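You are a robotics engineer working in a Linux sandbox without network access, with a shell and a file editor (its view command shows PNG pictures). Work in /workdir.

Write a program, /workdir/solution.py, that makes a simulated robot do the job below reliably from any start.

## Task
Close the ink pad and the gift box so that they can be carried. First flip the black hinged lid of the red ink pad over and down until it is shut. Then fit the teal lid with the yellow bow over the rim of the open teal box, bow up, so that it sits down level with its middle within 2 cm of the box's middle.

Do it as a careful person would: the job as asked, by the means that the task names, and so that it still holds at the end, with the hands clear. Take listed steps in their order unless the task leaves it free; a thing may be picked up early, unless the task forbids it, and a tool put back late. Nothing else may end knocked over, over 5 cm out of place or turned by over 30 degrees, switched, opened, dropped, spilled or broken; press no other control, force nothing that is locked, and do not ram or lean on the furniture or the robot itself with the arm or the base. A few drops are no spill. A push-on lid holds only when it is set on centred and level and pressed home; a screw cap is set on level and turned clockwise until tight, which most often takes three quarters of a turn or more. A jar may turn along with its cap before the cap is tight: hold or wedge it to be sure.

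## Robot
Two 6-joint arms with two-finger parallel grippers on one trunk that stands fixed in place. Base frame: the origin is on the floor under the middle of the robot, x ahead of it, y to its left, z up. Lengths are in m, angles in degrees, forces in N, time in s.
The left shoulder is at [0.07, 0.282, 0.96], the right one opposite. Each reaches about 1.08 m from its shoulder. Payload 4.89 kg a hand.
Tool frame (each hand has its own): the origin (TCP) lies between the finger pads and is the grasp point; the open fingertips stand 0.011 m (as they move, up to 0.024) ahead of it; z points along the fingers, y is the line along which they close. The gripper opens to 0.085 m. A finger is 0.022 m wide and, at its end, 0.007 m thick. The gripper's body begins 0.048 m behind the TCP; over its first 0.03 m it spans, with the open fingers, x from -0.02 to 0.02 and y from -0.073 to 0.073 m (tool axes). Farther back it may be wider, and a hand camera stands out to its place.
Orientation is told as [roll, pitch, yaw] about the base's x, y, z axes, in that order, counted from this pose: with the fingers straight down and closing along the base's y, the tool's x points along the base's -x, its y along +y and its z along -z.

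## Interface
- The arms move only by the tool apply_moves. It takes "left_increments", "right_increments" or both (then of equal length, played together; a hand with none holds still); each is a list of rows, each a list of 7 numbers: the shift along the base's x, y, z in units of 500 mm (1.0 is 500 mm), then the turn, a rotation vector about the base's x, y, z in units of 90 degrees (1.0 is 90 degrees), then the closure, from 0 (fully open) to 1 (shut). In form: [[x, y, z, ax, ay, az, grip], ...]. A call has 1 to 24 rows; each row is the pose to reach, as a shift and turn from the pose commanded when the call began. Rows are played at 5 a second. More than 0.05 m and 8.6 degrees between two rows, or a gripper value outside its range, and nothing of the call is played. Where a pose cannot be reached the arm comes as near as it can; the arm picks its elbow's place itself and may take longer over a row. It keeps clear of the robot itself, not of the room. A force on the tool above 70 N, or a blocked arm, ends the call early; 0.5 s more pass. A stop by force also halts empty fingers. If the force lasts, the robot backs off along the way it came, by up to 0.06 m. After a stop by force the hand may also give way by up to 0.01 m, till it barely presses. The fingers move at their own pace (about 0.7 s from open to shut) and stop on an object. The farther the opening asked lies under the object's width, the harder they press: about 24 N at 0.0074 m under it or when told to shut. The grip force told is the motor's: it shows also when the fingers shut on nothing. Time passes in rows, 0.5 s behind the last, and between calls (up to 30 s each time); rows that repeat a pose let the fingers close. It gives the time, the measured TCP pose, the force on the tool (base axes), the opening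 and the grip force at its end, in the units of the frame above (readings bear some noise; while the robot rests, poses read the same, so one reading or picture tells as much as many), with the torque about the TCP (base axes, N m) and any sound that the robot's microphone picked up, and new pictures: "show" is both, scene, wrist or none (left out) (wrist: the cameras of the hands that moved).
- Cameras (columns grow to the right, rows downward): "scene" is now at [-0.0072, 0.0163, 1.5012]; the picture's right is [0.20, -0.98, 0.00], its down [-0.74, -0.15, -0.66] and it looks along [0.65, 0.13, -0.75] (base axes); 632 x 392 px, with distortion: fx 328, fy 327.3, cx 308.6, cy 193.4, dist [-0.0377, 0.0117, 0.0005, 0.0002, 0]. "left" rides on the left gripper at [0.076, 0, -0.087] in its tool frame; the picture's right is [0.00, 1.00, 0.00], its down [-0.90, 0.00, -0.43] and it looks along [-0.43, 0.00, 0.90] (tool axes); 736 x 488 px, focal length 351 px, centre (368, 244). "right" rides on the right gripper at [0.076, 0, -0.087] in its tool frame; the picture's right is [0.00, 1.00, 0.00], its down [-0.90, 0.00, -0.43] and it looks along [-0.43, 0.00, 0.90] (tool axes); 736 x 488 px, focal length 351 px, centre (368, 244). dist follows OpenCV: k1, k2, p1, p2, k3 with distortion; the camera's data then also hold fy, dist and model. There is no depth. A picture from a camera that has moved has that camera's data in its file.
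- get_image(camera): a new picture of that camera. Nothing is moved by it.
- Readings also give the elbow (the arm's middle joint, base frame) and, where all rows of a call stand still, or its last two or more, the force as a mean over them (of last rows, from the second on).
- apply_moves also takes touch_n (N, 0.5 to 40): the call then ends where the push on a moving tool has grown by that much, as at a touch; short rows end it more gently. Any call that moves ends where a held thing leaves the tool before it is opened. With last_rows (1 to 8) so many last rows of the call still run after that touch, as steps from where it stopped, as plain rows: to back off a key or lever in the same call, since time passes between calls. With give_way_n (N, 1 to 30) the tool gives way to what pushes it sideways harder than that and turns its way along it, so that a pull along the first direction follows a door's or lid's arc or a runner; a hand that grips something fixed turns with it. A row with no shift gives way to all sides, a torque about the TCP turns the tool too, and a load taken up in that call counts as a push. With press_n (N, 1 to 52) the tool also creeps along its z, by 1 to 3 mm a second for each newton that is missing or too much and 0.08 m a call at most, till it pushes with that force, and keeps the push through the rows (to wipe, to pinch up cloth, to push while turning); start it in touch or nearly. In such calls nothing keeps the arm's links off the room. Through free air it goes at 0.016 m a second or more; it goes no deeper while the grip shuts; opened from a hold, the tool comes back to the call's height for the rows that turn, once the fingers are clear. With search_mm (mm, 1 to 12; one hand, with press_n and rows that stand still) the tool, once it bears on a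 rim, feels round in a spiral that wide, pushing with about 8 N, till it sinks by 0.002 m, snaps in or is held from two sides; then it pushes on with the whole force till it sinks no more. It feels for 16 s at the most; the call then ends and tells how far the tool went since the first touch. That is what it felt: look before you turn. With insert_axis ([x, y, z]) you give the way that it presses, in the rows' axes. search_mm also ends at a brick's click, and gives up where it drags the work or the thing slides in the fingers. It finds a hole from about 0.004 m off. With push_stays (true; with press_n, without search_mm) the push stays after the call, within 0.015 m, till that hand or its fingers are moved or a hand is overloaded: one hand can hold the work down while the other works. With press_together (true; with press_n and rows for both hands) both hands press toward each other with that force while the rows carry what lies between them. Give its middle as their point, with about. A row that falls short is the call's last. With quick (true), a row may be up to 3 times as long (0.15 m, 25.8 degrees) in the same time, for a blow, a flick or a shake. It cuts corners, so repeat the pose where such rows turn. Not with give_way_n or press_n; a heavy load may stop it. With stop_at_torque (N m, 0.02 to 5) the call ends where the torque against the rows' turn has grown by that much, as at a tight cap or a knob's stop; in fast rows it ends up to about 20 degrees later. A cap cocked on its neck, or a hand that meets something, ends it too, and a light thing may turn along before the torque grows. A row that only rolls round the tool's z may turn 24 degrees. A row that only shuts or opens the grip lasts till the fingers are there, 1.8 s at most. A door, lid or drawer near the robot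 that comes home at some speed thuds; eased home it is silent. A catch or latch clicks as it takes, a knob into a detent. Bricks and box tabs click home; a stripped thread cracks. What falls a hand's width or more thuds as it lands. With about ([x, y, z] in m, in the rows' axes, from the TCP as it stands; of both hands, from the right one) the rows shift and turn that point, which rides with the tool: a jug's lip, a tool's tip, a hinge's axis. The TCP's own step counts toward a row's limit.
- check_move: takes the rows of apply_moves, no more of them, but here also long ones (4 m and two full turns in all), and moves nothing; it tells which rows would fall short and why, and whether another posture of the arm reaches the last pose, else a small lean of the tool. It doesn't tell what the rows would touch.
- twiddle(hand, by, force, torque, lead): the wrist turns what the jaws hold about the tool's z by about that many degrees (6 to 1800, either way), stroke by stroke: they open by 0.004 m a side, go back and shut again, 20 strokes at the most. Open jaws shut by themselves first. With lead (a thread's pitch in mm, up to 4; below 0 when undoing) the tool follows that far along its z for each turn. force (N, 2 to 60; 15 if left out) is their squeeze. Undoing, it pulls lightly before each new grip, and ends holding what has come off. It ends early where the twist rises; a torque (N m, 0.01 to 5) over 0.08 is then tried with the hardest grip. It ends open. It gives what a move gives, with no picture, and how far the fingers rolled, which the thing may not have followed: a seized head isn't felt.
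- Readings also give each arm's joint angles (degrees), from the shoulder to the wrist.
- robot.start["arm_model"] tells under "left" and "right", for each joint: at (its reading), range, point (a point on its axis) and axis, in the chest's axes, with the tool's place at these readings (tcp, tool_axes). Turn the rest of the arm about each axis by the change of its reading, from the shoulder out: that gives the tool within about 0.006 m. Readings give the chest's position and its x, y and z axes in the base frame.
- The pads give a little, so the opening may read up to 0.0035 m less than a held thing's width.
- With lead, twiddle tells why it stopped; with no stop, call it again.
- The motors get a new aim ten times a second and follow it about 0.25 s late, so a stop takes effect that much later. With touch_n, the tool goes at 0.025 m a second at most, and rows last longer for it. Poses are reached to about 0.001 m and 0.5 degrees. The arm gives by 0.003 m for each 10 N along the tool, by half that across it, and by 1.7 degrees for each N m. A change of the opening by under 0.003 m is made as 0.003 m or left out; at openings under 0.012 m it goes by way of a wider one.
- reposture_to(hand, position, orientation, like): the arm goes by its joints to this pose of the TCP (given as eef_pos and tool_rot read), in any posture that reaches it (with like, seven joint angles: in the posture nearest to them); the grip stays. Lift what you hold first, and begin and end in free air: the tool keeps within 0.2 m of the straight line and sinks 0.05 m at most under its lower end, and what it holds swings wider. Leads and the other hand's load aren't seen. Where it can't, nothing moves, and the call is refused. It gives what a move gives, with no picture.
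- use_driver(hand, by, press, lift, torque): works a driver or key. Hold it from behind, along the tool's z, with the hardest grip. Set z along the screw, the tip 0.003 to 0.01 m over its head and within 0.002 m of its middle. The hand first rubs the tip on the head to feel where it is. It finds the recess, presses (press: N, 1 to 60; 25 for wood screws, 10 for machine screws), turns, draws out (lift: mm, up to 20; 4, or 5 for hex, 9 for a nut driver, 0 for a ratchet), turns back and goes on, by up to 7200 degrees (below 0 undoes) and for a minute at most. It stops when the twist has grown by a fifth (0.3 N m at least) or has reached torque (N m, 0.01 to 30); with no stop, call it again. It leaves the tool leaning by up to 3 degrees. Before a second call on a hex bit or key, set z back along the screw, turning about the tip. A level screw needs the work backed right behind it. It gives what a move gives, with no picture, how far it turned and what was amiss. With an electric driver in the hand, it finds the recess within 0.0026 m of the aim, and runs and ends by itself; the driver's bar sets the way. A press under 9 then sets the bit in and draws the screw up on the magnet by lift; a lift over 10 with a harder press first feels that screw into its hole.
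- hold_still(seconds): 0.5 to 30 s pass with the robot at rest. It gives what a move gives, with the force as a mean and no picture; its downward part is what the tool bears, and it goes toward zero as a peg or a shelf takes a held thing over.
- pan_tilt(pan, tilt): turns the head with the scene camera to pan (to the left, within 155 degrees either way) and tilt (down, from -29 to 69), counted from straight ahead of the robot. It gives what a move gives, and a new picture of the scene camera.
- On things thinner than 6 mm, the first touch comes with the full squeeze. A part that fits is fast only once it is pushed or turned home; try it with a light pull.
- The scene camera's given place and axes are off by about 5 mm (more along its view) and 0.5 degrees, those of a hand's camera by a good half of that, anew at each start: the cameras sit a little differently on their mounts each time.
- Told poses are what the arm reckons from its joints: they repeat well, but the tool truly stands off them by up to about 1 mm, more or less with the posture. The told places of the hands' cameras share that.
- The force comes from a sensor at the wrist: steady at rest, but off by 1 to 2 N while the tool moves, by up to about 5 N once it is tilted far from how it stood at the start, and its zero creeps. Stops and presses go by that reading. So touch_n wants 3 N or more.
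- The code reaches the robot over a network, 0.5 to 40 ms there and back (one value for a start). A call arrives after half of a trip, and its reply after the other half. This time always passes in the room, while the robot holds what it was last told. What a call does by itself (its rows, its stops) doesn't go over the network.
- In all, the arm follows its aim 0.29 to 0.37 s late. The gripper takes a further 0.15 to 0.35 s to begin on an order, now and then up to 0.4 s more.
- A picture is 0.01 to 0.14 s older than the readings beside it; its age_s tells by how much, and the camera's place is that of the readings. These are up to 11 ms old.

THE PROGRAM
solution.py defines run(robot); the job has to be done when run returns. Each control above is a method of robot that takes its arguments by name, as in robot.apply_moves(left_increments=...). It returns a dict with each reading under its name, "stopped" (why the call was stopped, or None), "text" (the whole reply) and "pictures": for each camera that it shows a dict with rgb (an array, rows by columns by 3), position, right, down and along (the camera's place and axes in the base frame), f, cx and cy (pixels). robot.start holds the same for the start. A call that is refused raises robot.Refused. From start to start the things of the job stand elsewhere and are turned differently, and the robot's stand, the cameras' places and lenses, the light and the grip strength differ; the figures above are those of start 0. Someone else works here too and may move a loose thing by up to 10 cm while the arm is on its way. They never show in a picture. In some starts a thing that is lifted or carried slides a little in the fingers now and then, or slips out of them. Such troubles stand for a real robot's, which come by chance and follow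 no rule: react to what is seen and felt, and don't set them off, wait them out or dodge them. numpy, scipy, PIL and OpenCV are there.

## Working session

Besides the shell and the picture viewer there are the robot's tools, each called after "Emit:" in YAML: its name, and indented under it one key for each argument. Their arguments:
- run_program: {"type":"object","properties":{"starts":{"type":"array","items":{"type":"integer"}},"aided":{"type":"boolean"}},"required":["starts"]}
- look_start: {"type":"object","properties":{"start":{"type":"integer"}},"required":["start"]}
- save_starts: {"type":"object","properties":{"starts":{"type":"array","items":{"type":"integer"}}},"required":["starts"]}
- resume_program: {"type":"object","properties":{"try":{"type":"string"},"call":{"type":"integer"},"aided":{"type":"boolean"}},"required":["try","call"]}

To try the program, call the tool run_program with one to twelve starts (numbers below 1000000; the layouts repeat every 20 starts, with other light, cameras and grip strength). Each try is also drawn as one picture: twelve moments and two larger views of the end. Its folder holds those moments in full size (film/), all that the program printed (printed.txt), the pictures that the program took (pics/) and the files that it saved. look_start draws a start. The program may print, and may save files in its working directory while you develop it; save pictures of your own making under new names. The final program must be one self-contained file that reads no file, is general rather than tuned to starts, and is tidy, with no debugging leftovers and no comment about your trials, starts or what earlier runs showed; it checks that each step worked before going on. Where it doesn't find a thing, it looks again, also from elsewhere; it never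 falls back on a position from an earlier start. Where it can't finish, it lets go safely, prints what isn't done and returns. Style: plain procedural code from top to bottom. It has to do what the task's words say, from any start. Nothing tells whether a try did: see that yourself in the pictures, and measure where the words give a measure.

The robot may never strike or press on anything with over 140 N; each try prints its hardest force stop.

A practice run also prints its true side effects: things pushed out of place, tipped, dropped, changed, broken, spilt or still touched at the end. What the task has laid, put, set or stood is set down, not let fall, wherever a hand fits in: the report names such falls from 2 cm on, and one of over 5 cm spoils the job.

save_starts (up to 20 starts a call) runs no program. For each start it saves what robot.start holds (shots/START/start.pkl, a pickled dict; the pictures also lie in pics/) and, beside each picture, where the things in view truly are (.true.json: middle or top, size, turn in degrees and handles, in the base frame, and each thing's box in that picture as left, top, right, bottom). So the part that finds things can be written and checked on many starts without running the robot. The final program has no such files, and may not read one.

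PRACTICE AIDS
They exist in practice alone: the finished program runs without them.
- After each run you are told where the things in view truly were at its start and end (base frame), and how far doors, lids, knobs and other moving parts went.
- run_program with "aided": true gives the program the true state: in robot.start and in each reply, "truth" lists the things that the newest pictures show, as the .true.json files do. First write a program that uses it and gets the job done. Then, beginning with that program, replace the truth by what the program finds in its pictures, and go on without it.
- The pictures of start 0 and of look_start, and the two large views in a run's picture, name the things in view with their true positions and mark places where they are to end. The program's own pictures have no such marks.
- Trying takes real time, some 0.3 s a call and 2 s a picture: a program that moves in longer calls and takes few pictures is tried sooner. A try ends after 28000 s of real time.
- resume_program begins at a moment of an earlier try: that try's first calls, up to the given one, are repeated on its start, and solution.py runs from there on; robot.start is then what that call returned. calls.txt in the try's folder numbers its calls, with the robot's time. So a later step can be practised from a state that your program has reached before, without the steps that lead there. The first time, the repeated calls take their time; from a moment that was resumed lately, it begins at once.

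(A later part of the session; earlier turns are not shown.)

```bash
cd /workdir; ls; cat mk.sh; wc -l dev/p1.py dev/p2.py dev/shim.py; cat dev/p1.py
```

```text
dev
mk.sh
mont.py
pics
runs
sh.py
shots
solution.py
start0
tab.py
#!/bin/bash
cd /workdir; cat dev/p1.py dev/p2.py > dev/sol.py; cat dev/sol.py "$@" > solution.py; python3 -c "import solution"
  382 dev/p1.py
  498 dev/p2.py
   45 dev/shim.py
  925 total
"""Shut the ink pad with a fingertip, then fit the gift box's lid, held by the knot of its bow.

Lengths are in metres and angles in degrees. A pose is (position, rotation matrix) in the base frame.
A thing's own frame has its origin in the middle of its foot. The pad's x points to its hinge; the
lid's ribbon runs along its y and the bow nearly along its x.
"""
import cv2
import numpy as np
from scipy.ndimage import gaussian_filter1d, map_coordinates
from scipy.optimize import least_squares
from scipy.spatial.transform import Rotation

TABLE_Z = 0.76
BOX_HALF, BOX_HEIGHT, BOX_WALL = 0.0654, 0.097, 0.001
LID_HALF, LID_HEIGHT, LID_ROUND, LID_DEPTH = 0.0699, 0.0305, 0.0055, 0.026
RIBBON_HALF, BOW_SKEW, KNOT_Z, KNOT_WIDTH = 0.0094, 8.0, 0.043, 0.018
FELT_HALF, FELT_Z, PAD_SHUT_Z = np.array([0.0317, 0.0518]), 0.0102, 0.0155
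HINGE, FLAP_LENGTH, FLAP_OPEN = np.array([0.037, 0.0, 0.008]), 0.074, 100.0
FINGER_HALF, FULL_OPENING, HALF_OPENING = 0.011, 0.085, 0.045
ARM_LENGTH, WRIST_SIDE, WRIST_LINK, HAND_LENGTH = 0.817, 0.134, 0.1, 0.242
TRAVEL_Z, CARRY_Z = TABLE_Z + 0.23, TABLE_Z + BOX_HEIGHT + 0.03

X, Y, UP = np.eye(3)
TOOL_DOWN = np.diag([-1.0, 1.0, -1.0])
CORNERS = np.array([[1.0, 1.0], [-1.0, 1.0], [-1.0, -1.0], [1.0, -1.0]])
HANDS = {"right": -1, "left": 1}
TEAL, YELLOW, GIFT, RED, DARK = range(5)


# ---------------------------------------------------------------- geometry

def turn(axis, degrees):
    return Rotation.from_rotvec(np.multiply(axis, degrees), degrees=True).as_matrix()


def place(pose, points):
    return np.asarray(points, float) @ pose[1].T + pose[0]


def compose(outer, inner):
    return place(outer, inner[0]), outer[1] @ inner[1]


def inverse(pose):
    return -pose[0] @ pose[1], pose[1].T


def shifted(pose, shift):
    return pose[0] + shift, pose[1]


def angle_between(a, b):
    return np.degrees(Rotation.from_matrix(a[1] @ b[1].T).magnitude())


def near(a, b, distance, degrees):
    return np.linalg.norm(a[0] - b[0]) <= distance and angle_between(a, b) <= degrees


def heading(direction):
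    return np.degrees(np.arctan2(direction[1], direction[0]))


def tilt_of(pose):
    return np.degrees(np.arccos(np.clip(pose[1][2, 2], -1, 1)))


def grid(xs, ys, zs):
    return np.stack(np.meshgrid(xs, ys, zs), -1).reshape(-1, 3).astype(float)


def fingertip_z(opening):
    """How far the fingertips stand ahead of the TCP."""
    return 0.024 - 0.0135 * (max(opening, 0) / FULL_OPENING) ** 2.3


def lid_body():
    """Points on the lid's rounded corners; their hull is the lid without its bow."""
    points = []
    for k, corner in enumerate(CORNERS):
        core = corner * (LID_HALF - LID_ROUND)
        for around in np.radians(90 * k + np.linspace(0, 90, 5)):
            out = LID_ROUND * np.array([np.cos(around), np.sin(around)])
            points.append([*(core + out), 0.001])
            points += [[*(core + out * np.cos(rise)), LID_HEIGHT + 0.0007 - LID_ROUND * (1 - np.sin(rise))]
                       for rise in np.linspace(0, np.pi / 2, 5)]
    return np.array(points)


# ---------------------------------------------------------------- pictures

def colour_cast(picture):
    """The tint of a picture that shows mostly grey floor and walls."""
    rgb = np.asarray(picture["rgb"], np.float32).reshape(-1, 3) + 1
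    return np.median(rgb / rgb.mean(1, keepdims=True), axis=0)


def make_view(picture, cast):
    """A picture as a pinhole camera with colour maps: +1 where a colour is, -1 where not, 0 where hidden."""
    focal = np.array([picture["f"], picture.get("fy", picture["f"])])
    centre = np.array([picture["cx"], picture["cy"]]) - 0.5
    rgb = np.asarray(picture["rgb"], np.float32) / (255 * cast)
    if picture.get("dist") is not None:
        lens = np.array([[focal[0], 0, centre[0]], [0, focal[1], centre[1]], [0, 0, 1]])
        rgb = cv2.undistort(rgb, lens, np.asarray(picture["dist"], float))
    hue, sat, val = cv2.split(cv2.cvtColor(cv2.GaussianBlur(rgb, (0, 0), 0.7), cv2.COLOR_RGB2HSV))
    teal = (hue > 150) & (hue < 199) & (sat > 0.33) & (val > 0.08)
    yellow = (hue > 34) & (hue < 75) & (sat > 0.38) & (val > 0.15)
    gift = cv2.morphologyEx(np.uint8(teal | yellow), cv2.MORPH_CLOSE, np.ones((9, 9))) > 0
    yellow |= gift & (hue < 140)
    red = ((hue > 335) | (hue < 12)) & (sat > 0.45) & (val > 0.2)
    dark = (val < 0.55 * np.median(val)) & ~teal & ~red
    r, g, b = cv2.split(rgb)
    return {
        "eye": np.array(picture["position"], float),
        "axes": np.array([picture["right"], picture["down"], picture["along"]], float),
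        "focal": focal,
        "centre": centre,
        "rgb": rgb,
        "maps": np.array([teal, yellow, gift, red, dark], np.float32) * 2 - 1,
        "tealness": ((g + b) / 2 - r) / ((r + g + b) / 3 + 0.04),
        "hidden": np.zeros(r.shape, np.uint8),
    }


def project(view, points):
    local = (points - view["eye"]) @ view["axes"].T
    return local[..., :2] / np.maximum(local[..., 2:], 0.005) * view["focal"] + view["centre"]


def read(image, pixels, outside, order):
    return map_coordinates(image, [pixels[..., 1], pixels[..., 0]], order=order, cval=outside)


def hide(view, points):
    """The view without what lies behind the hull of these points."""
    hidden = view["hidden"].copy()
    cv2.fillConvexPoly(hidden, cv2.convexHull(np.round(project(view, points)).astype(np.int32)), 1)
    return dict(view, hidden=hidden, maps=view["maps"] * (hidden == 0))


def hide_fingers(view, tool, opening):
    tip, inner = fingertip_z(opening), opening / 2
    for side in (-1, 1):
        pad = grid([-0.012, 0.012], [inner - 0.001, inner + 0.008], [tip - 0.04, tip])
        back = grid([-0.009, 0.009], [inner, inner + 0.016], [tip - 0.04, tip - 0.004])
        links = np.r_[grid([-0.017, 0.017], [inner, inner + 0.02], tip - 0.036),
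                      grid([-0.02, 0.02], [0.6 * inner, 0.075], [-0.052, -0.08])]
        for part in (pad, back, links):
            view = hide(view, place(tool, part * [1, side, 1]))
    return view


# ---------------------------------------------------------------- finding things roughly, by their colours
# A pattern is a list of patches: (points, outward normal or None, colour, weight; below 0 for "not this colour").

def lid_pattern():
    span, skew = np.linspace(-0.064, 0.064, 8), turn(UP, BOW_SKEW)
    plain = span[np.abs(span) > 0.02]
    bow = grid([-0.036, -0.028, -0.02, 0, 0.02, 0.028, 0.036], [-0.004, 0.004], KNOT_Z + 0.004) @ skew.T
    patches = [(grid(plain, plain, LID_HEIGHT), UP, TEAL, 4), (bow, UP, YELLOW, 2),
               (grid([-0.005, 0.005], plain, LID_HEIGHT), UP, YELLOW, 2)]
    for k in range(4):
        side = turn(UP, 90 * k)
        patches += [(grid(LID_HALF, span, [0.005, 0.02]) @ side.T, side @ X, GIFT, 1.5),
                    (grid(LID_HALF + 0.005, span, -0.002) @ side.T, side @ X, GIFT, -1),
                    (grid(LID_HALF + 0.006, span, LID_HEIGHT) @ side.T, -side @ X, GIFT, -1.5)]
    return patches


def box_pattern():
    span = np.linspace(-0.058, 0.058, 7)
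    patches = [(grid(span, span, BOX_HEIGHT), UP, GIFT, -3)]
    for k in range(4):
        side = turn(UP, 90 * k)
        wall = grid(BOX_HALF, span[np.abs(span) > 0.01], [0.006, 0.035, 0.065, 0.091])
        beside = np.r_[grid(BOX_HALF + 0.008, span, 0), grid(BOX_HALF - 0.008, span, BOX_HEIGHT)]
        patches += [(wall @ side.T, side @ X, TEAL, 5), (beside @ side.T, side @ X, GIFT, -3)]
    return patches


def open_pad_pattern():
    span = np.linspace(-0.88, 0.88, 6)
    rim = np.r_[grid([-1.2, 1.2], span, 1), grid(span, [-1.12, 1.12], 1)]
    flap = grid(-FLAP_LENGTH * np.linspace(0.15, 0.85, 4), span * FELT_HALF[1], 0) @ turn(Y, FLAP_OPEN).T + HINGE
    scale = [*FELT_HALF, FELT_Z]
    return [(grid(span, span, 1) * scale, None, RED, 3), (rim * scale, None, RED, -2), (flap, None, DARK, 1)]


def pattern_scores(view, pattern, positions, rotations):
    """How well each pose explains the view, up to 1; what is hidden counts for little."""
    agreed, seen, whole = np.zeros((3, len(positions)))
    for points, normal, colour, weight in pattern:
        world = points @ rotations.transpose(0, 2, 1) + positions[:, None]
        facing = 1.0
        if normal is not None:
            sight = view["eye"] - world.mean(1)
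            facing = np.maximum(np.sum(rotations @ normal * sight, 1) / np.linalg.norm(sight, axis=1), 0)
        values = cv2.remap(view["maps"][colour], project(view, world).astype(np.float32), None, cv2.INTER_LINEAR)
        agreed += weight * facing * values.mean(1)
        seen += abs(weight) * facing * (values != 0).mean(1)
        whole += abs(weight) * facing
    return agreed / np.maximum(0.75 * seen + 0.25 * whole, 4)


def refine(view, pattern, positions, rotations, spread):
    """Narrowing random search from these poses. spread: three shifts in mm, three turns in degrees."""
    random = np.random.default_rng(0)
    for scale in 0.72 ** np.arange(10):
        best = np.argsort(-pattern_scores(view, pattern, positions, rotations))[:int(10 + 60 * scale)]
        parents = np.r_[best, random.choice(best, 700)]
        change = random.normal(size=(len(parents), 6)) * spread * scale
        change[:len(best)] = 0
        positions = positions[parents] + change[:, :3] / 1000
        rotations = turn(change[:, 3:], 1) @ rotations[parents]
    scores = pattern_scores(view, pattern, positions, rotations)
    return (positions[scores.argmax()], rotations[scores.argmax()]), scores.max()


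def search(view, thing, upright=True):
    """The best pose of a thing anywhere in the view, and its score: standing on the table, or raised and tilted."""
    random, count = np.random.default_rng(0), 5000 if upright else 30000
    rows, columns = np.nonzero(view["maps"][thing["colour"]] > 0)
    rays = np.c_[(np.c_[columns, rows] - view["centre"]) / view["focal"], np.ones(len(rows))] @ view["axes"]
    rays = rays[rays[:, 2] < -0.1]
    spots = view["eye"] + rays * (TABLE_Z + thing["middle"] - view["eye"][2]) / rays[:, 2:]
    rays = rays[(spots[:, 0] > 0.45) & (spots[:, 0] < 1.3) & (np.abs(spots[:, 1]) < 0.75)]
    if len(rays) < 20:
        return None, 0.0
    free = 0 if upright else 1
    rays = random.choice(rays, count)
    heights = TABLE_Z + thing["middle"] + free * random.uniform(0, 0.11, (count, 1))
    rotations = (turn(random.normal(size=(count, 3)) * [1, 1, 0], 25 * free)
                 @ turn(UP, random.uniform(-180, 180, (count, 1))))
    positions = view["eye"] + rays * (heights - view["eye"][2]) / rays[:, 2:] - thing["middle"] * rotations[:, :, 2]
    positions += random.normal(size=(count, 3)) * [1, 1, 0] * thing["middle"] * 0.8
    return refine(view, thing["pattern"](), positions, rotations, [10, 10, 10 * free, 10 * free, 10 * free, 10])


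def camera_offset(view, brightness, tool, opening):
    """Where a hand's camera truly sits, from its told place and in tool axes, by the outline of its open fingers."""
    tip, inner = fingertip_z(opening), opening / 2
    lines = [((0.008, inner, tip), (-0.008, inner, tip)),
             ((-0.0105, inner, tip - 0.003), (-0.0105, inner, tip - 0.035)),
             ((0.0105, inner + 0.001, tip - 0.0005), (0.0105, inner + 0.006, tip - 0.0005)),
             ((0.011, inner + 0.0068, tip - 0.001), (0.011, inner + 0.0068, tip - 0.008))]
    points = np.array([np.linspace(a, b, 12) * [1, side, 1] for a, b in lines for side in (-1, 1)])
    within = np.array([[[0.008, side * (inner + 0.002), tip - 0.012]] for _ in lines for side in (-1, 1)])
    pixels = project(view, place(tool, points))
    outward = (pixels[:, -1:] - pixels[:, :1])[..., ::-1] * [1, -1]
    outward *= np.sign(np.sum(outward * (pixels[:, :1] - project(view, place(tool, within))), -1, keepdims=True))
    outward /= np.linalg.norm(outward, axis=-1, keepdims=True)
    offset = np.zeros(3)
    for span, blur in ((0.014, 3.0), (0.003, 1.2), (0.001, 1.0)):
        light = cv2.GaussianBlur(np.log(brightness + 0.1), (0, 0), blur)
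        trials = offset + grid(*[np.linspace(-span, span, 21)] * 3)
        pixels = project(view, place(tool, points - trials[:, None, None]))
        contrast = read(light, pixels + blur * outward, 0, 1) - read(light, pixels - blur * outward, 0, 1)
        offset = trials[np.tanh(2 * contrast).mean((1, 2)).argmax()]
    return offset


# ---------------------------------------------------------------- measuring things finely, by their edges
# An edge is (one end, other end, a point on its more teal side, whether it is a thin teal line and not a step).

def lid_edges(view, pose):
    body = lid_body()
    hull = cv2.convexHull(project(view, place(pose, body)).astype(np.float32), returnPoints=False).ravel()
    edges = [(body[i], body[j], LID_HEIGHT / 2 * UP, False) for i, j in zip(hull, np.roll(hull, 1))
             if np.linalg.norm(body[i] - body[j]) > 0.015]
    for x, y in CORNERS * [RIBBON_HALF, 1]:
        edges.append(((x, 0.02 * y, LID_HEIGHT), (x, 0.064 * y, LID_HEIGHT), (4 * x, 0.04 * y, LID_HEIGHT), False))
    return edges


def box_edges(view, pose):
    eye = place(inverse(pose), view["eye"])
    facing = [eye[:2] @ (CORNERS[k - 1] + CORNERS[k]) / 2 - BOX_HALF for k in range(4)]
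    top, middle = BOX_HEIGHT * UP, BOX_HEIGHT / 2 * UP
    inner, crest = BOX_HALF - BOX_WALL, BOX_HALF - BOX_WALL / 2
    edges = []
    for k in range(4):
        a, b = np.r_[CORNERS[k - 1], 0], np.r_[CORNERS[k], 0]
        if facing[k] > 0.006:
            edges += [(a * inner + top, b * inner + top, a * BOX_HALF, False), (a * BOX_HALF, b * BOX_HALF, middle, False)]
        elif facing[k] < -0.002:
            edges.append((a * crest + top, b * crest + top, middle, True))
        if min(facing[k - 1], facing[k]) < 0 and max(facing[k - 1], facing[k]) > 0.012:
            edges.append((a * crest, a * crest + top, middle, False))
    return edges


def pad_edges(view, pose):
    felt = np.c_[CORNERS * FELT_HALF, np.full(4, FELT_Z)]
    return [(felt[k - 1], felt[k], (felt[k - 1] + felt[k]) * [0.6, 0.6, 0.5], False) for k in range(4)]


def find_edge_points(view, edges, pose, span):
    """Look up to span pixels across each edge. Gives model points, normals, found pixels and the number sought."""
    points, normals, is_line = [], [], []
    for a, b, teal_side, line in edges:
        pa, pb, side = project(view, place(pose, [a, b, teal_side]))
        length = np.linalg.norm(pb - pa)
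        normal = np.array([pa[1] - pb[1], pb[0] - pa[0]]) / max(length, 1e-6)
        count = int(np.clip(length / 8, 2, 40))
        points += list(np.linspace(a, b, count + 2)[1:-1])
        normals += [normal * np.sign(normal @ (side - pa))] * count
        is_line += [line] * count
    points, normals, is_line = np.array(points), np.array(normals), np.array(is_line)
    pixels = project(view, place(pose, points))
    seen = np.all([read(view["hidden"], pixels + s * normals, 1, 0) == 0 for s in (-5, 0, 5)], axis=0)
    points, normals, is_line, pixels = points[seen], normals[seen], is_line[seen], pixels[seen]
    steps = np.arange(-span - 4, span + 4.1, 0.25)
    across = pixels[:, None] + steps[:, None] * normals[:, None]
    along = (normals[:, ::-1] * [1, -1])[:, None]
    profile = np.mean([read(view["tealness"], across + s * along, np.nan, 1) for s in np.linspace(-4, 4, 7)], axis=0)
    step = gaussian_filter1d(profile, 5, order=1, truncate=3) * 12
    line = (gaussian_filter1d(profile, 3) - gaussian_filter1d(profile, 8, truncate=2)) * 10
    strength = np.nan_to_num(np.where(is_line[:, None], line, step))
    strength[(read(view["hidden"], across, 1, 0) > 0) | (np.abs(steps) > span)] = 0
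    best = np.argmax(strength * (1 - 0.4 * (steps / span) ** 2), axis=1)
    found = (strength[np.arange(len(best)), best] > 0.12) & (np.abs(steps[best]) < span - 0.2)
    return points[found], normals[found], (pixels + steps[best, None] * normals)[found], len(points)


def nudged(pose, change):
    return pose[0] + change[:3] / 1000, turn(change[3:], 1) @ pose[1]


def edge_misses(view, pose, points, normals, targets):
    return np.sum((project(view, place(pose, points)) - targets) * normals, axis=1)


def fit_edges(view, edges_of, guess, slack, spans=(20, 10, 5, 3)):
    """The pose that fits the edges, the share of sought edge points that agree with it, and their number.

    slack: how far the guess may be off, as three shifts in mm and three turns in degrees.
    """
    change = np.zeros(6)
    for span in spans:
        pose = nudged(guess, change)
        *found, sought = find_edge_points(view, edges_of(view, pose), pose, span)
        if len(found[0]) < 8:
            return guess, 0.0, sought
        weights = 1.0
        for scale in (span / 2, span / 4, span / 5):
            change = least_squares(lambda c: np.r_[edge_misses(view, nudged(guess, c), *found) * weights, 3 * c / slack],
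                                   change, method="lm").x
            misses = edge_misses(view, nudged(guess, change), *found)
            weights = 1 / (1 + (misses / scale) ** 2)
    return nudged(guess, change), np.sum(np.abs(misses) < 1.5) / sought, sought


PAD = {"pattern": open_pad_pattern, "edges": pad_edges, "colour": RED, "middle": 0.01, "twins": 1, "score": 0.75}
BOX = {"pattern": box_pattern, "edges": box_edges, "colour": TEAL, "middle": 0.05, "twins": 4, "score": 0.7}
LID = {"pattern": lid_pattern, "edges": lid_edges, "colour": TEAL, "middle": 0.025, "twins": 2, "score": 0.6}


def twins(pose, thing):
    """The poses in which the thing looks the same."""
    return [(pose[0], pose[1] @ turn(UP, 360 * k / thing["twins"])) for k in range(thing["twins"])]


def levelled(pose):
    return pose[0], turn(UP, heading(pose[1] @ X))


def measure(view, thing, guess):
    """The thing's pose from a hand camera's view: near the guess, else anywhere in the view. None if it isn't seen."""
    tips = 1 if thing is LID else 0.05
    searches = [lambda: refine(view, thing["pattern"](), guess[0][None], guess[1][None], [8, 8, 4, 5 * tips, 5 * tips, 5]),
                lambda: search(view, thing)]
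    if thing is LID:
        searches.append(lambda: search(view, thing, upright=False))
    for rough_search in searches:
        rough, score = rough_search()
        if score > thing["score"] - 0.1:
            pose, share, sought = fit_edges(view, thing["edges"], rough, [8, 8, 6, 4 * tips, 4 * tips, 4])
            if share > 0.55 and sought > 25:
                return min(twins(pose, thing), key=lambda twin: angle_between(twin, guess))
    return None
```

```bash
cd /workdir; cat dev/p2.py | head -420
```

```text
# ---------------------------------------------------------------- moving and looking
# rig holds the robot, its last readings and, for each hand or camera, its aim, grip, colour cast and mount offset.

def tool_rotation(yaw, lean):
    """Fingers down and leaning ahead, away from the hand's camera, in the direction yaw."""
    return turn(UP, yaw) @ turn(Y, -lean) @ TOOL_DOWN


def tool_reading(readings, hand):
    rotation = Rotation.from_euler("xyz", readings[hand + "_tool_rot"], degrees=True).as_matrix()
    return np.array(readings[hand + "_eef_pos"], float), rotation @ TOOL_DOWN


def spare_reach(rig, hand, tool):
    """How much farther the arm could stretch at this pose; below 0 where it falls short or the hand faces back."""
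    wrist = place(tool, -HAND_LENGTH * UP) - rig["shoulder"][hand]
    azimuth = heading(wrist) + HANDS[hand] * np.degrees(np.arcsin(min(WRIST_SIDE / np.linalg.norm(wrist[:2]), 1)))
    if abs(heading(-tool[1] @ X) - azimuth) > 125:
        return -1.0
    across = turn(UP, azimuth) @ Y
    link = np.cross(tool[1] @ UP, across)
    return ARM_LENGTH - np.linalg.norm(wrist - (wrist @ across) * across - WRIST_LINK * link / np.linalg.norm(link))


def drawn_in(rig, hand, tool):
    """A pose in free air, drawn toward the shoulder until the arm reaches it."""
    inward = turn(UP, heading(rig["shoulder"][hand] - tool[0])) @ X
    options = (shifted(tool, way * inward) for way in np.arange(0, 0.3, 0.005))
    return next((option for option in options if spare_reach(rig, hand, option) > 0.008), tool)


def room_beside_box(tool, opening, box):
    """The gap between the box and the hand, taken as balls round its camera, knuckles and fingers."""
    balls = [(0.08, 0, -0.092, 0.03)]
    for side in (-1, 1):
        balls += [(0, side * 0.05, -0.06, 0.025), (0, side * (opening / 2 + 0.015), -0.025, 0.02),
                  (0, side * opening / 2, 0.012, 0.016)]
    balls = np.array(balls)
    middles = place(compose(inverse(box), tool), balls[:, :3]) - BOX_HEIGHT / 2 * UP
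    outside = np.maximum(np.abs(middles) - [BOX_HALF, BOX_HALF, BOX_HEIGHT / 2], 0)
    return np.min(np.linalg.norm(outside, axis=1) - balls[:, 3])


def move(rig, hand, goals, opening=None, step=0.035, turn_step=7.0, settle=0, touch=None):
    """Move the tool through these poses. True if it came to the last one without a stop."""
    if opening is not None:
        rig["grip"][hand] = 1 - opening / FULL_OPENING
    path = []
    for start, goal in zip([rig["aim"][hand]] + goals, goals):
        a, b = (Rotation.from_matrix(pose[1] @ TOOL_DOWN).as_euler("xyz", degrees=True) for pose in (start, goal))
        count = int(max(np.linalg.norm(goal[0] - start[0]) / step, np.linalg.norm(b - a) / turn_step)) + 1
        path += [(start[0] + t * (goal[0] - start[0]),
                  Rotation.from_euler("xyz", a + t * (b - a), degrees=True).as_matrix() @ TOOL_DOWN)
                 for t in np.arange(1, count + 1) / count]
    path += path[-1:] * settle
    for first in range(0, len(path), 24):
        part, aim = path[first:first + 24], rig["aim"][hand]
        rows = [np.r_[(position - aim[0]) / 0.5, Rotation.from_matrix(rotation @ aim[1].T).as_rotvec(degrees=True) / 90,
                      rig["grip"][hand]].tolist() for position, rotation in part]
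        try:
            rig["readings"] = rig["robot"].apply_moves(**{hand + "_increments": rows}, **({"touch_n": touch} if touch else {}))
        except rig["robot"].Refused:
            return False
        reached = tool_reading(rig["readings"], hand)
        arrived = not rig["readings"]["stopped"] and near(reached, part[-1], 0.004, 2)
        rig["aim"][hand] = part[-1] if arrived else reached
        if not arrived:
            return False
    return True


def set_opening(rig, hand, opening):
    move(rig, hand, [rig["aim"][hand]], opening, settle=3)


def travel(rig, hand, goal, opening=None):
    """Bring the empty hand to a pose in free air, over the top of the things on the table."""
    ends = [rig["aim"][hand], goal]
    way = [shifted(pose, max(TRAVEL_Z - pose[0][2], 0) * UP) for pose in ends] + [goal]
    if near(*ends, 0.03, 15):
        way = [goal]
    return move(rig, hand, [drawn_in(rig, hand, pose) for pose in way], opening, settle=1)


def park(rig):
    """Both hands open, clear of the table and out of the head camera's way."""
    for hand, side in HANDS.items():
        rest = np.array([0.45, 0.5 * side, 1.05]), TOOL_DOWN
        for _ in range(3):
            if near(rig["aim"][hand], rest, 0.02, 5) or travel(rig, hand, rest):
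                break
        if rig["grip"][hand] > 0:
            set_opening(rig, hand, FULL_OPENING)


def take_picture(rig, camera):
    return rig["robot"].get_image(camera=camera)["pictures"][camera]


def look(rig, hand):
    view = make_view(take_picture(rig, hand), rig["cast"][hand])
    view["eye"] += rig["aim"][hand][1] @ rig["offset"][hand]
    return hide_fingers(view, rig["aim"][hand], rig["readings"][hand + "_grip_width"])


def calibrate_cameras(rig):
    """Learn each hand camera's tint and true place, seeing its fingers against three backgrounds."""
    for hand in HANDS:
        parked, rest = take_picture(rig, hand), rig["aim"][hand]
        move(rig, hand, [(rest[0], tool_rotation(0, 35))])
        pictures = [rig["robot"].start["pictures"][hand], parked, take_picture(rig, hand)]
        move(rig, hand, [rest])
        brightness = np.max([picture["rgb"] for picture in pictures], axis=(0, 3)) / 255
        rig["cast"][hand] = colour_cast(parked)
        view = make_view(parked, rig["cast"][hand])
        rig["offset"][hand] = camera_offset(view, brightness, rest, rig["readings"][hand + "_grip_width"])


def overviews(rig):
    """Views of the table, one after the other: from the head, then from each hand high over it."""
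    park(rig)
    for pan in (0, 25, -25):
        picture = rig["robot"].pan_tilt(pan=pan, tilt=42)["pictures"]["scene"]
        rig["scene"] = make_view(picture, colour_cast(picture))
        yield rig["scene"]
    for hand, side in HANDS.items():
        for y in (0.25 * side, 0.0):
            travel(rig, hand, (np.array([0.72, y, TABLE_Z + 0.33]), tool_rotation(0, 10)))
            yield look(rig, hand)
        park(rig)


def locate(rig, thing):
    """The rough pose of a thing on the table, or None if no view shows it."""
    for view in overviews(rig):
        pose, score = search(view, thing)
        if thing is LID and score < 0.75:
            pose, score = max((pose, score + 0.05), search(view, thing, upright=False), key=lambda result: result[1])
        if score > thing["score"]:
            park(rig)
            return pose
    return None


# ---------------------------------------------------------------- the ink pad

def flap_path(pad, quarter, lean, aside):
    """Tool poses for the shut fingertips: high behind the flap, down behind it, then over along its arc."""
    rotation = tool_rotation(heading(pad[1] @ X) + 90 * quarter, lean)
    leading_edge = np.round(-pad[1] @ X @ rotation) * [FINGER_HALF, 0.007, 0] + fingertip_z(0) * UP
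    arc = [turn(Y, angle) @ (-0.06 * X) for angle in range(95, 14, -10)]
    points = np.array([[0.032, 0, 0.11], [0.032, 0, 0.058]] + arc) + HINGE + aside * Y
    return [(point - rotation @ leading_edge, rotation) for point in place(pad, points)]


def plan_flap(rig, pad, box):
    """The hand and the style of path that reach best and keep farthest from the box."""
    def cost(option):
        hand, (quarter, lean, aside) = option
        path = flap_path(pad, quarter, lean, aside)
        reach = min(spare_reach(rig, hand, pose) for pose in path[::5])
        room = 1.0 if box is None else min(room_beside_box(pose, 0, box) for pose in path[1::3])
        return 2000 * max(0.04 - reach, 0) + 1000 * max(0.02 - room, 0) + lean + 10 * (quarter > 0) + 200 * abs(aside)

    return min(((hand, (quarter, lean, aside)) for hand in HANDS for quarter in range(4)
                for lean in range(0, 36, 5) for aside in (0, -0.015, 0.015)), key=cost)


def pad_looks_shut(view, pad):
    felt = place(pad, grid(*[np.linspace(-1.2, 1.2, 25)] * 2, 1) * [*FELT_HALF, FELT_Z])
    red = read(view["maps"][RED], project(view, felt), 0, 0)
    return np.mean(red < 0) > 0.6 and np.mean(red > 0) < 0.01


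def flip_flap(rig, hand, pad, style):
    """One go at the pad, starting from its rough pose. True if it is felt and seen to be shut."""
    overhead = shifted(flap_path(pad, *style)[0], pad[1] @ [-0.04, 0, 0.05])
    travel(rig, hand, overhead, 0.0)
    for stage, leeway in enumerate((0.05, 0.006, 0.006)):
        seen = measure(look(rig, hand), PAD, pad)
        if seen is None or not near(seen, pad, leeway, 15):
            return False
        pad = levelled(seen)
        path = flap_path(pad, *style)
        if stage == 0:
            arrived = move(rig, hand, path[:1], settle=1)
        else:
            arrived = move(rig, hand, path[1:2] if stage == 1 else path[2:], step=0.006, touch=4 * stage)
        if not arrived:
            return False
    lowest = flap_path(pad, *style)[-1]
    gap = HINGE[2] + 0.06 * np.sin(np.radians(15)) - PAD_SHUT_Z
    move(rig, hand, [shifted(lowest, -(gap + 0.007) * UP)], step=0.002, touch=5)
    felt_shut = abs(lowest[0][2] - gap - rig["aim"][hand][0][2]) < 0.005
    move(rig, hand, [shifted(lowest, 0.03 * UP), drawn_in(rig, hand, overhead)], settle=1)
    rig["pad"] = pad
    return felt_shut and pad_looks_shut(look(rig, hand), pad)


def shut_pad(rig):
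    for _ in range(5):
        pad = locate(rig, PAD)
        if pad is None:
            return rig["pad"] is not None and pad_looks_shut(next(overviews(rig)), rig["pad"])
        box, score = search(rig["scene"], BOX)
        hand, style = plan_flap(rig, pad, box if score > BOX["score"] else None)
        if flip_flap(rig, hand, pad, style):
            return True
        print("The ink pad is not shut yet; looking at it again.")
    return False


# ---------------------------------------------------------------- the gift box

def grip_on(lid, lean):
    """The tool's pose with its pads on both sides of the knot and its tips just over the lid's top."""
    rotation = tool_rotation(BOW_SKEW, lean)
    along = rotation @ UP
    height = LID_HEIGHT + 0.002 - (rotation @ [FINGER_HALF, 0, fingertip_z(KNOT_WIDTH)])[2]
    return compose(lid, (KNOT_Z * UP + along * (height - KNOT_Z) / along[2], rotation))


def raised(pose):
    """The level pose over this one in which the lid passes over the box."""
    return levelled(shifted(pose, (CARRY_Z - pose[0][2]) * UP))


def plan_grip(rig, hands, lid, box, seats):
    """(hand, lean, lid's twin, seat) such that the hand can take the lid and bring it over one of the seats, or None."""
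    options = []
    for hand in hands:
        for lean in range(-30, 41, 5):
            seat_reach, seat = max(((spare_reach(rig, hand, grip_on(raised(seat), lean)), seat) for seat in seats),
                                   key=lambda pair: pair[0], default=(1.0, None))
            for twin in twins(lid, LID):
                tool = grip_on(twin, lean)
                poses = [tool, shifted(tool, 0.04 * twin[1] @ UP), grip_on(raised(twin), lean)]
                reach = min([seat_reach] + [spare_reach(rig, hand, pose) for pose in poses])
                camera_z = place(tool, [0.08, 0, -0.092])[2]
                if reach > 0.008 and camera_z > TABLE_Z + 0.05 and room_beside_box(tool, HALF_OPENING, box) > 0.002:
                    cost = abs(lean - 15) + 400 * max(0.045 - reach, 0) + 0.02 * abs(heading(twin[1] @ X))
                    options.append((cost, (hand, lean, twin, seat)))
    return min(options, key=lambda option: option[0], default=(0, None))[1]


def survey_box(rig, hand, box, lean):
    """Measure the box from where the hand will later hold the lid, so that the camera's errors cancel."""
    for height in (0.05, 0.0, 0.0, 0.0):
        goal = drawn_in(rig, hand, shifted(grip_on(raised(box), lean), height * UP))
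        if height:
            travel(rig, hand, goal, FULL_OPENING)
        else:
            move(rig, hand, [goal], settle=2)
        seen = measure(look(rig, hand), BOX, box)
        if seen is None:
            return None
        if not height and near(seen, box, 0.005, 2):
            return seen
        box = seen
    return None


def is_seated(lid, box):
    offset = place(inverse(box), lid[0])
    return tilt_of(lid) < 3 and np.linalg.norm(offset[:2]) < 0.015 and abs(offset[2] - BOX_HEIGHT + LID_DEPTH) < 0.005


def holding(rig, hand):
    return rig["grip"][hand] == 1 and 0.008 < rig["readings"][hand + "_grip_width"] < 0.03


def close_in_on_lid(rig, hand, lean, lid, box, seats):
    """Bring the fingers just over the knot, following the lid if it moves. Gives its pose and the lean, or None."""
    travel(rig, hand, shifted(grip_on(levelled(lid), max(lean, 0)), 0.13 * UP), FULL_OPENING)
    close = False
    for _ in range(7):
        seen = measure(look(rig, hand), LID, lid)
        if seen is None and not close:
            return None
        if seen is not None and (is_seated(seen, box) or close and near(seen, lid, 0.004, 3)):
            return seen, lean
        if close:
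            move(rig, hand, [drawn_in(rig, hand, shifted(rig["aim"][hand], 0.09 * UP))], FULL_OPENING, settle=1)
            close = False
            continue
        plan = plan_grip(rig, [hand], levelled(seen) if tilt_of(seen) < 3 else seen, box, seats)
        if plan is None:
            return None
        _, lean, lid, _ = plan
        over = shifted(grip_on(lid, lean), 0.035 * lid[1] @ UP)
        high = shifted(over, max(rig["aim"][hand][0][2] - over[0][2], 0) * UP)
        close = move(rig, hand, [drawn_in(rig, hand, high), over], HALF_OPENING, step=0.025, settle=2)
    return None


def let_go(rig, hand):
    set_opening(rig, hand, HALF_OPENING)
    aim = rig["aim"][hand]
    move(rig, hand, [shifted(aim, 0.03 * UP), drawn_in(rig, hand, shifted(aim, 0.08 * UP))], step=0.015, settle=1)


def lid_in_hand(rig, hand, held):
    """The lid's pose in the tool's frame as it is now, or None if it is gone, and the view that showed it."""
    view = look(rig, hand)
    seen = measure(view, LID, compose(rig["aim"][hand], held)) if holding(rig, hand) else None
    if seen is None or np.linalg.norm(place(seen, KNOT_Z * UP) - rig["aim"][hand][0]) > 0.06:
        return None, view
    return compose(inverse(rig["aim"][hand]), seen), view


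def take_lid(rig, hand, lid, lean):
    """Grip the knot. Gives the lid's pose in the tool's frame, or None, with the hand open again."""
    tool = grip_on(levelled(lid) if tilt_of(lid) < 3 else lid, lean)
    if not move(rig, hand, [tool], step=0.005, touch=4):
        move(rig, hand, [shifted(rig["aim"][hand], 0.003 * UP)])
    if near(rig["aim"][hand], tool, 0.009, 4):
        set_opening(rig, hand, 0.0)
        wanted = compose(inverse(tool), lid)
        held, _ = lid_in_hand(rig, hand, wanted)
        if held is not None and near(held, wanted, 0.012, 12):
            return held
    let_go(rig, hand)
    return None


def carry(rig, hand, held, lid_poses, **options):
    """Move the held lid through these poses, if all are in reach."""
    goals = [compose(pose, inverse(held)) for pose in lid_poses]
    return min(spare_reach(rig, hand, goal) for goal in goals) > 0.002 and move(rig, hand, goals, **options)


def lift_lid(rig, hand, held):
    """Straight up, till the lid's lowest point is at carrying height."""
    lowest = place(compose(rig["aim"][hand], held), lid_body())[:, 2].min()
    move(rig, hand, [drawn_in(rig, hand, shifted(rig["aim"][hand], max(CARRY_Z - lowest, 0) * UP))], step=0.02)


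def hooked(seat, corner, tilt, outward, depth):
    """The lid over the box with one corner tilted down; that corner lies outward of its place and depth under the rim."""
    diagonal = np.r_[corner, 0]
    rotation = turn(np.cross(UP, diagonal) / np.sqrt(2), tilt)
    low = diagonal * (BOX_HALF + LID_HALF) / 2
    return compose(seat, (low + outward * diagonal + (BOX_HEIGHT - depth) * UP - rotation @ low, rotation))


def box_under_lid(view, lid, box):
    """The box's pose by what shows of it past the held lid, or None if it is no longer there."""
    view = hide(view, place(lid, lid_body() * [1.015, 1.015, 1] - 0.001 * UP))
    seen, share, sought = fit_edges(view, box_edges, box, [2, 2, 0.1, 0.02, 0.02, 1], spans=(14, 8, 5, 3))
    if sought < 15:
        return box
    if share < 0.5:
        return None
    return box if near(seen, box, 0.001, 0.5) else seen


def seat_lid(rig, hand, held, box):
    """Hook one corner of the lid over the rim, swing it level and press it down. Gives success and the lid in the hand."""
    corner = max(CORNERS, key=lambda c: c @ place(inverse(box), rig["shoulder"][hand])[:2])
    for inward in (0.0015, 0.0015, 0.003, 0.003, 0.0045, 0.0045):
        if not carry(rig, hand, held, [raised(box)], step=0.025, settle=2):
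            break
        now, view = lid_in_hand(rig, hand, held)
        if now is None:
            break
        slid, held = not near(now, held, 0.006, 5), now
        if slid:
            continue
        box = box_under_lid(view, compose(rig["aim"][hand], held), box)
        if box is None or not carry(rig, hand, held, [hooked(box, corner, 6, 0.003, -0.01)], step=0.01, turn_step=3, settle=2):
            break
        now, _ = lid_in_hand(rig, hand, held)
        if now is None:
            break
        slid, held = not near(now, held, 0.003, 2), now
        if slid:
            continue
        way_in = [hooked(box, corner, *stage) for stage in
                  ((6, 0.003, -0.004), (6, 0.003, 0.007), (6, -inward, 0.007), (0, -inward, 0.007), (0, 0, 0.012))]
        if carry(rig, hand, held, way_in, step=0.003, turn_step=1.5, touch=4):
            carry(rig, hand, held, [hooked(box, corner, 0, 0, LID_DEPTH + 0.006)], step=0.002, touch=8)
        now, _ = lid_in_hand(rig, hand, held)
        if now is None:
            break
        held = now
        if is_seated(compose(rig["aim"][hand], held), box):
            return True, held
        lift_lid(rig, hand, held)
    return False, held


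def free_spots(rig, lid, box):
    """Poses for the lid on bare table, among the places where the job's things have stood; the best first."""
    stood = cv2.convexHull(np.float32([position[:2] for position in rig["stood"]]))
    view = hide(rig["scene"], place(box, grid(*[[-0.08, 0.08]] * 2, [0, BOX_HEIGHT])))
    tint = cv2.GaussianBlur(view["rgb"], (0, 0), 1.0) + 0.02
    tint /= tint.mean(2, keepdims=True)
    spots = []
    for position in grid(np.arange(0.55, 1.05, 0.02), np.arange(-0.5, 0.5, 0.02), box[0][2]):
        if cv2.pointPolygonTest(stood, tuple(position[:2]), True) < -0.04:
            continue
        pixels = project(view, position + grid(*[np.linspace(-0.08, 0.08, 25)] * 2, 0))
        pixels = pixels[read(view["maps"][GIFT], pixels, 0, 0) < 0]
        green = read(tint[..., 1], pixels, 0, 0)
        clutter = np.mean(np.abs(green - np.median(green)) > 0.05) if len(green) else 0
        crowding = max(0.2 - np.linalg.norm(position - box[0]), 0.17 - np.linalg.norm(position - rig["pad"][0]), 0)
        spots.append((np.linalg.norm(position - lid[0]) + clutter + 100 * crowding, position))
    return [(position, turn(UP, -BOW_SKEW)) for _, position in sorted(spots, key=lambda spot: spot[0])[:120]]


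def set_lid_aside(rig, hand, held, lid, box):
    """Lower the held lid onto the table, if possible where a hand can bring it to the box from."""
    spots = [spot for spot in free_spots(rig, lid, box)
             if spare_reach(rig, hand, compose(raised(spot), inverse(held))) > 0.02] or [lid]
    spot = next((spot for spot in spots if plan_grip(rig, HANDS, spot, box, twins(box, BOX))), spots[0])
    lift_lid(rig, hand, held)
    carry(rig, hand, held, [raised(spot), shifted(spot, 0.035 * UP)], step=0.025, settle=1)
    held = lid_in_hand(rig, hand, held)[0] or held
    if holding(rig, hand) and not carry(rig, hand, held, [shifted(spot, 0.015 * UP)], step=0.005, turn_step=3, touch=4):
```

```bash
cd /workdir; cat dev/p2.py | tail -n +421; cat dev/shim.py
```

```text
        print("The lid can't be brought level over the free spot; lowering it where it is.")
    if holding(rig, hand):
        height = compose(rig["aim"][hand], held)[0][2] - spot[0][2]
        move(rig, hand, [shifted(rig["aim"][hand], -(height + 0.005) * UP)], step=0.003, touch=4)


def close_box(rig):
    box = None
    for _ in range(8):
        lid = locate(rig, LID)
        if lid is None:
            print("The box's lid is nowhere to be seen with its bow up.")
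            return False
        on_table = lid[0][2] < TABLE_Z + 0.015 and tilt_of(lid) < 12
        if on_table or box is None:
            box = locate(rig, BOX)
        if box is None:
            print("The open box is nowhere to be seen.")
            return False
        plan = plan_grip(rig, HANDS, lid, box, twins(box, BOX)) or plan_grip(rig, HANDS, lid, box, [])
        if plan is None:
            print("No hand can get at the lid's bow.")
            return False
        hand, lean, lid, seat = plan
        if seat is not None:
            seat = survey_box(rig, hand, seat, lean) if on_table else seat
            if seat is None:
                continue
            box = seat
        found = close_in_on_lid(rig, hand, lean, lid, box, [] if seat is None else [seat])
        if found is None:
            continue
        lid, lean = found
        if is_seated(lid, box):
            return True
        rig["stood"] += [rig["pad"][0], box[0], lid[0]]
        held = take_lid(rig, hand, lid, lean)
        if held is None:
            continue
        lift_lid(rig, hand, held)
        held, seated = lid_in_hand(rig, hand, held)[0] or held, False
        if seat is not None and holding(rig, hand):
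            lift_lid(rig, hand, held)
            seated, held = seat_lid(rig, hand, held, seat)
        if not seated and holding(rig, hand):
            set_lid_aside(rig, hand, held, lid, box)
        let_go(rig, hand)
        if seated:
            lid = measure(look(rig, hand), LID, shifted(box, (BOX_HEIGHT - LID_DEPTH) * UP))
            if lid is not None and is_seated(lid, box):
                return True
        print("The lid is not on the box yet; looking again.")
    return False


def run(robot):
    start = robot.start
    rig = {
        "robot": robot,
        "readings": start,
        "shoulder": {hand: np.add(start["chest position"], start["arm_model"][hand]["point"][0]) for hand in HANDS},
        "aim": {hand: tool_reading(start, hand) for hand in HANDS},
        "grip": {hand: 0.0 for hand in HANDS},
        "cast": {},
        "offset": {},
        "scene": None,
        "pad": None,
        "stood": [],
    }
    park(rig)
    calibrate_cameras(rig)
    if not shut_pad(rig):
        print("Not done: the ink pad is not shut, and so the gift box is left open.")
    elif not close_box(rig):
        print("Not done: the ink pad is shut, but the lid is not on the gift box.")
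    else:
        print("Done: the ink pad is shut and the lid sits level on the gift box.")
    park(rig)


# ---- development shim
import pickle as _pk
_G={'shots':[],'t':0,'T':{}}
def _f(x):
    if isinstance(x,tuple) and len(x)==2 and isinstance(x[0],np.ndarray) and np.shape(x[1])==(3,3):
        R=x[1] if x[1][2,2]>0 else x[1]@TOOL_DOWN
        return '<%.1f %.1f %.1f|%.1f %.1f %.1f>'%(*(x[0]*1000),*Rotation.from_matrix(R).as_euler('xyz',degrees=True))
    if isinstance(x,(tuple,list)): return '('+','.join(_f(y) for y in x)+')'
    if isinstance(x,dict): return {id(PAD):'PAD',id(BOX):'BOX',id(LID):'LID'}.get(id(x),'.')
    if isinstance(x,(float,np.floating)): return '%.3g'%x
    if isinstance(x,np.ndarray): return str(np.round(x*1000,1))
    return getattr(x,'__name__',str(x))
def _wrap(name,args=()):
    fn=globals()[name]
    def w(*a,**k):
        r=fn(*a,**k); print('%5.1f'%_G['t'],name,*[_f(a[i]) for i in args],'->',_f(r)); return r
    globals()[name]=w
for _n,_a in dict(search=(1,),fit_edges=(1,),camera_offset=(),plan_flap=(),flip_flap=(),survey_box=(),close_in_on_lid=(1,),take_lid=(),lid_in_hand=(),box_under_lid=(),seat_lid=(),is_seated=(),set_lid_aside=()).items(): _wrap(_n,_a)
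class _R:
    def __init__(s,r): s.r=r; s.start=r.start; s.Refused=r.Refused; s.last=r.start
    def __getattr__(s,n):
        def c(**k):
            try: r=getattr(s.r,n)(**k)
            except s.Refused as e: print('REFUSED',e); raise
            if 'time' in r: _G['t']=r['time']; s.last=r
            if r.get('stopped'): print('%5.1f'%_G['t'],'STOP',r['stopped'][:110],[(r[h+'_eef_pos'],r[h+'_grip_width']) for h in HANDS if h+'_increments' in k])
            for kk in r:
                if 'sound' in kk or 'heard' in kk: print('   SOUND',r[kk])
            for cam,p in r.get('pictures',{}).items():
                _G['shots'].append(dict(name='%.1f'%_G['t'],cam=cam,pic=p,truth=r.get('truth'),read={a:b for a,b in s.last.items() if a not in('pictures','truth')}))
                o=''
                for t in r.get('truth') or []:
                    if t['name'] in('box lid','gift box','ink pad','ink pad lid'):
                        v=(t['centre'],t.get('yaw',t.get('now')),t.get('tilt'))
                        if _G['T'].get(t['name'])!=v: _G['T'][t['name']]=v; o+=' TRUE %s %s'%(t['name'],v)
                print('%5.1f'%_G['t'],'pic',len(_G['shots'])-1,cam,o)
            return r
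        return c
_run=run
def run(robot):
    try: _run(_R(robot))
    finally:
        _pk.dump(_G['shots'],open('shots.pkl','wb')); print('\n'*3000)
```

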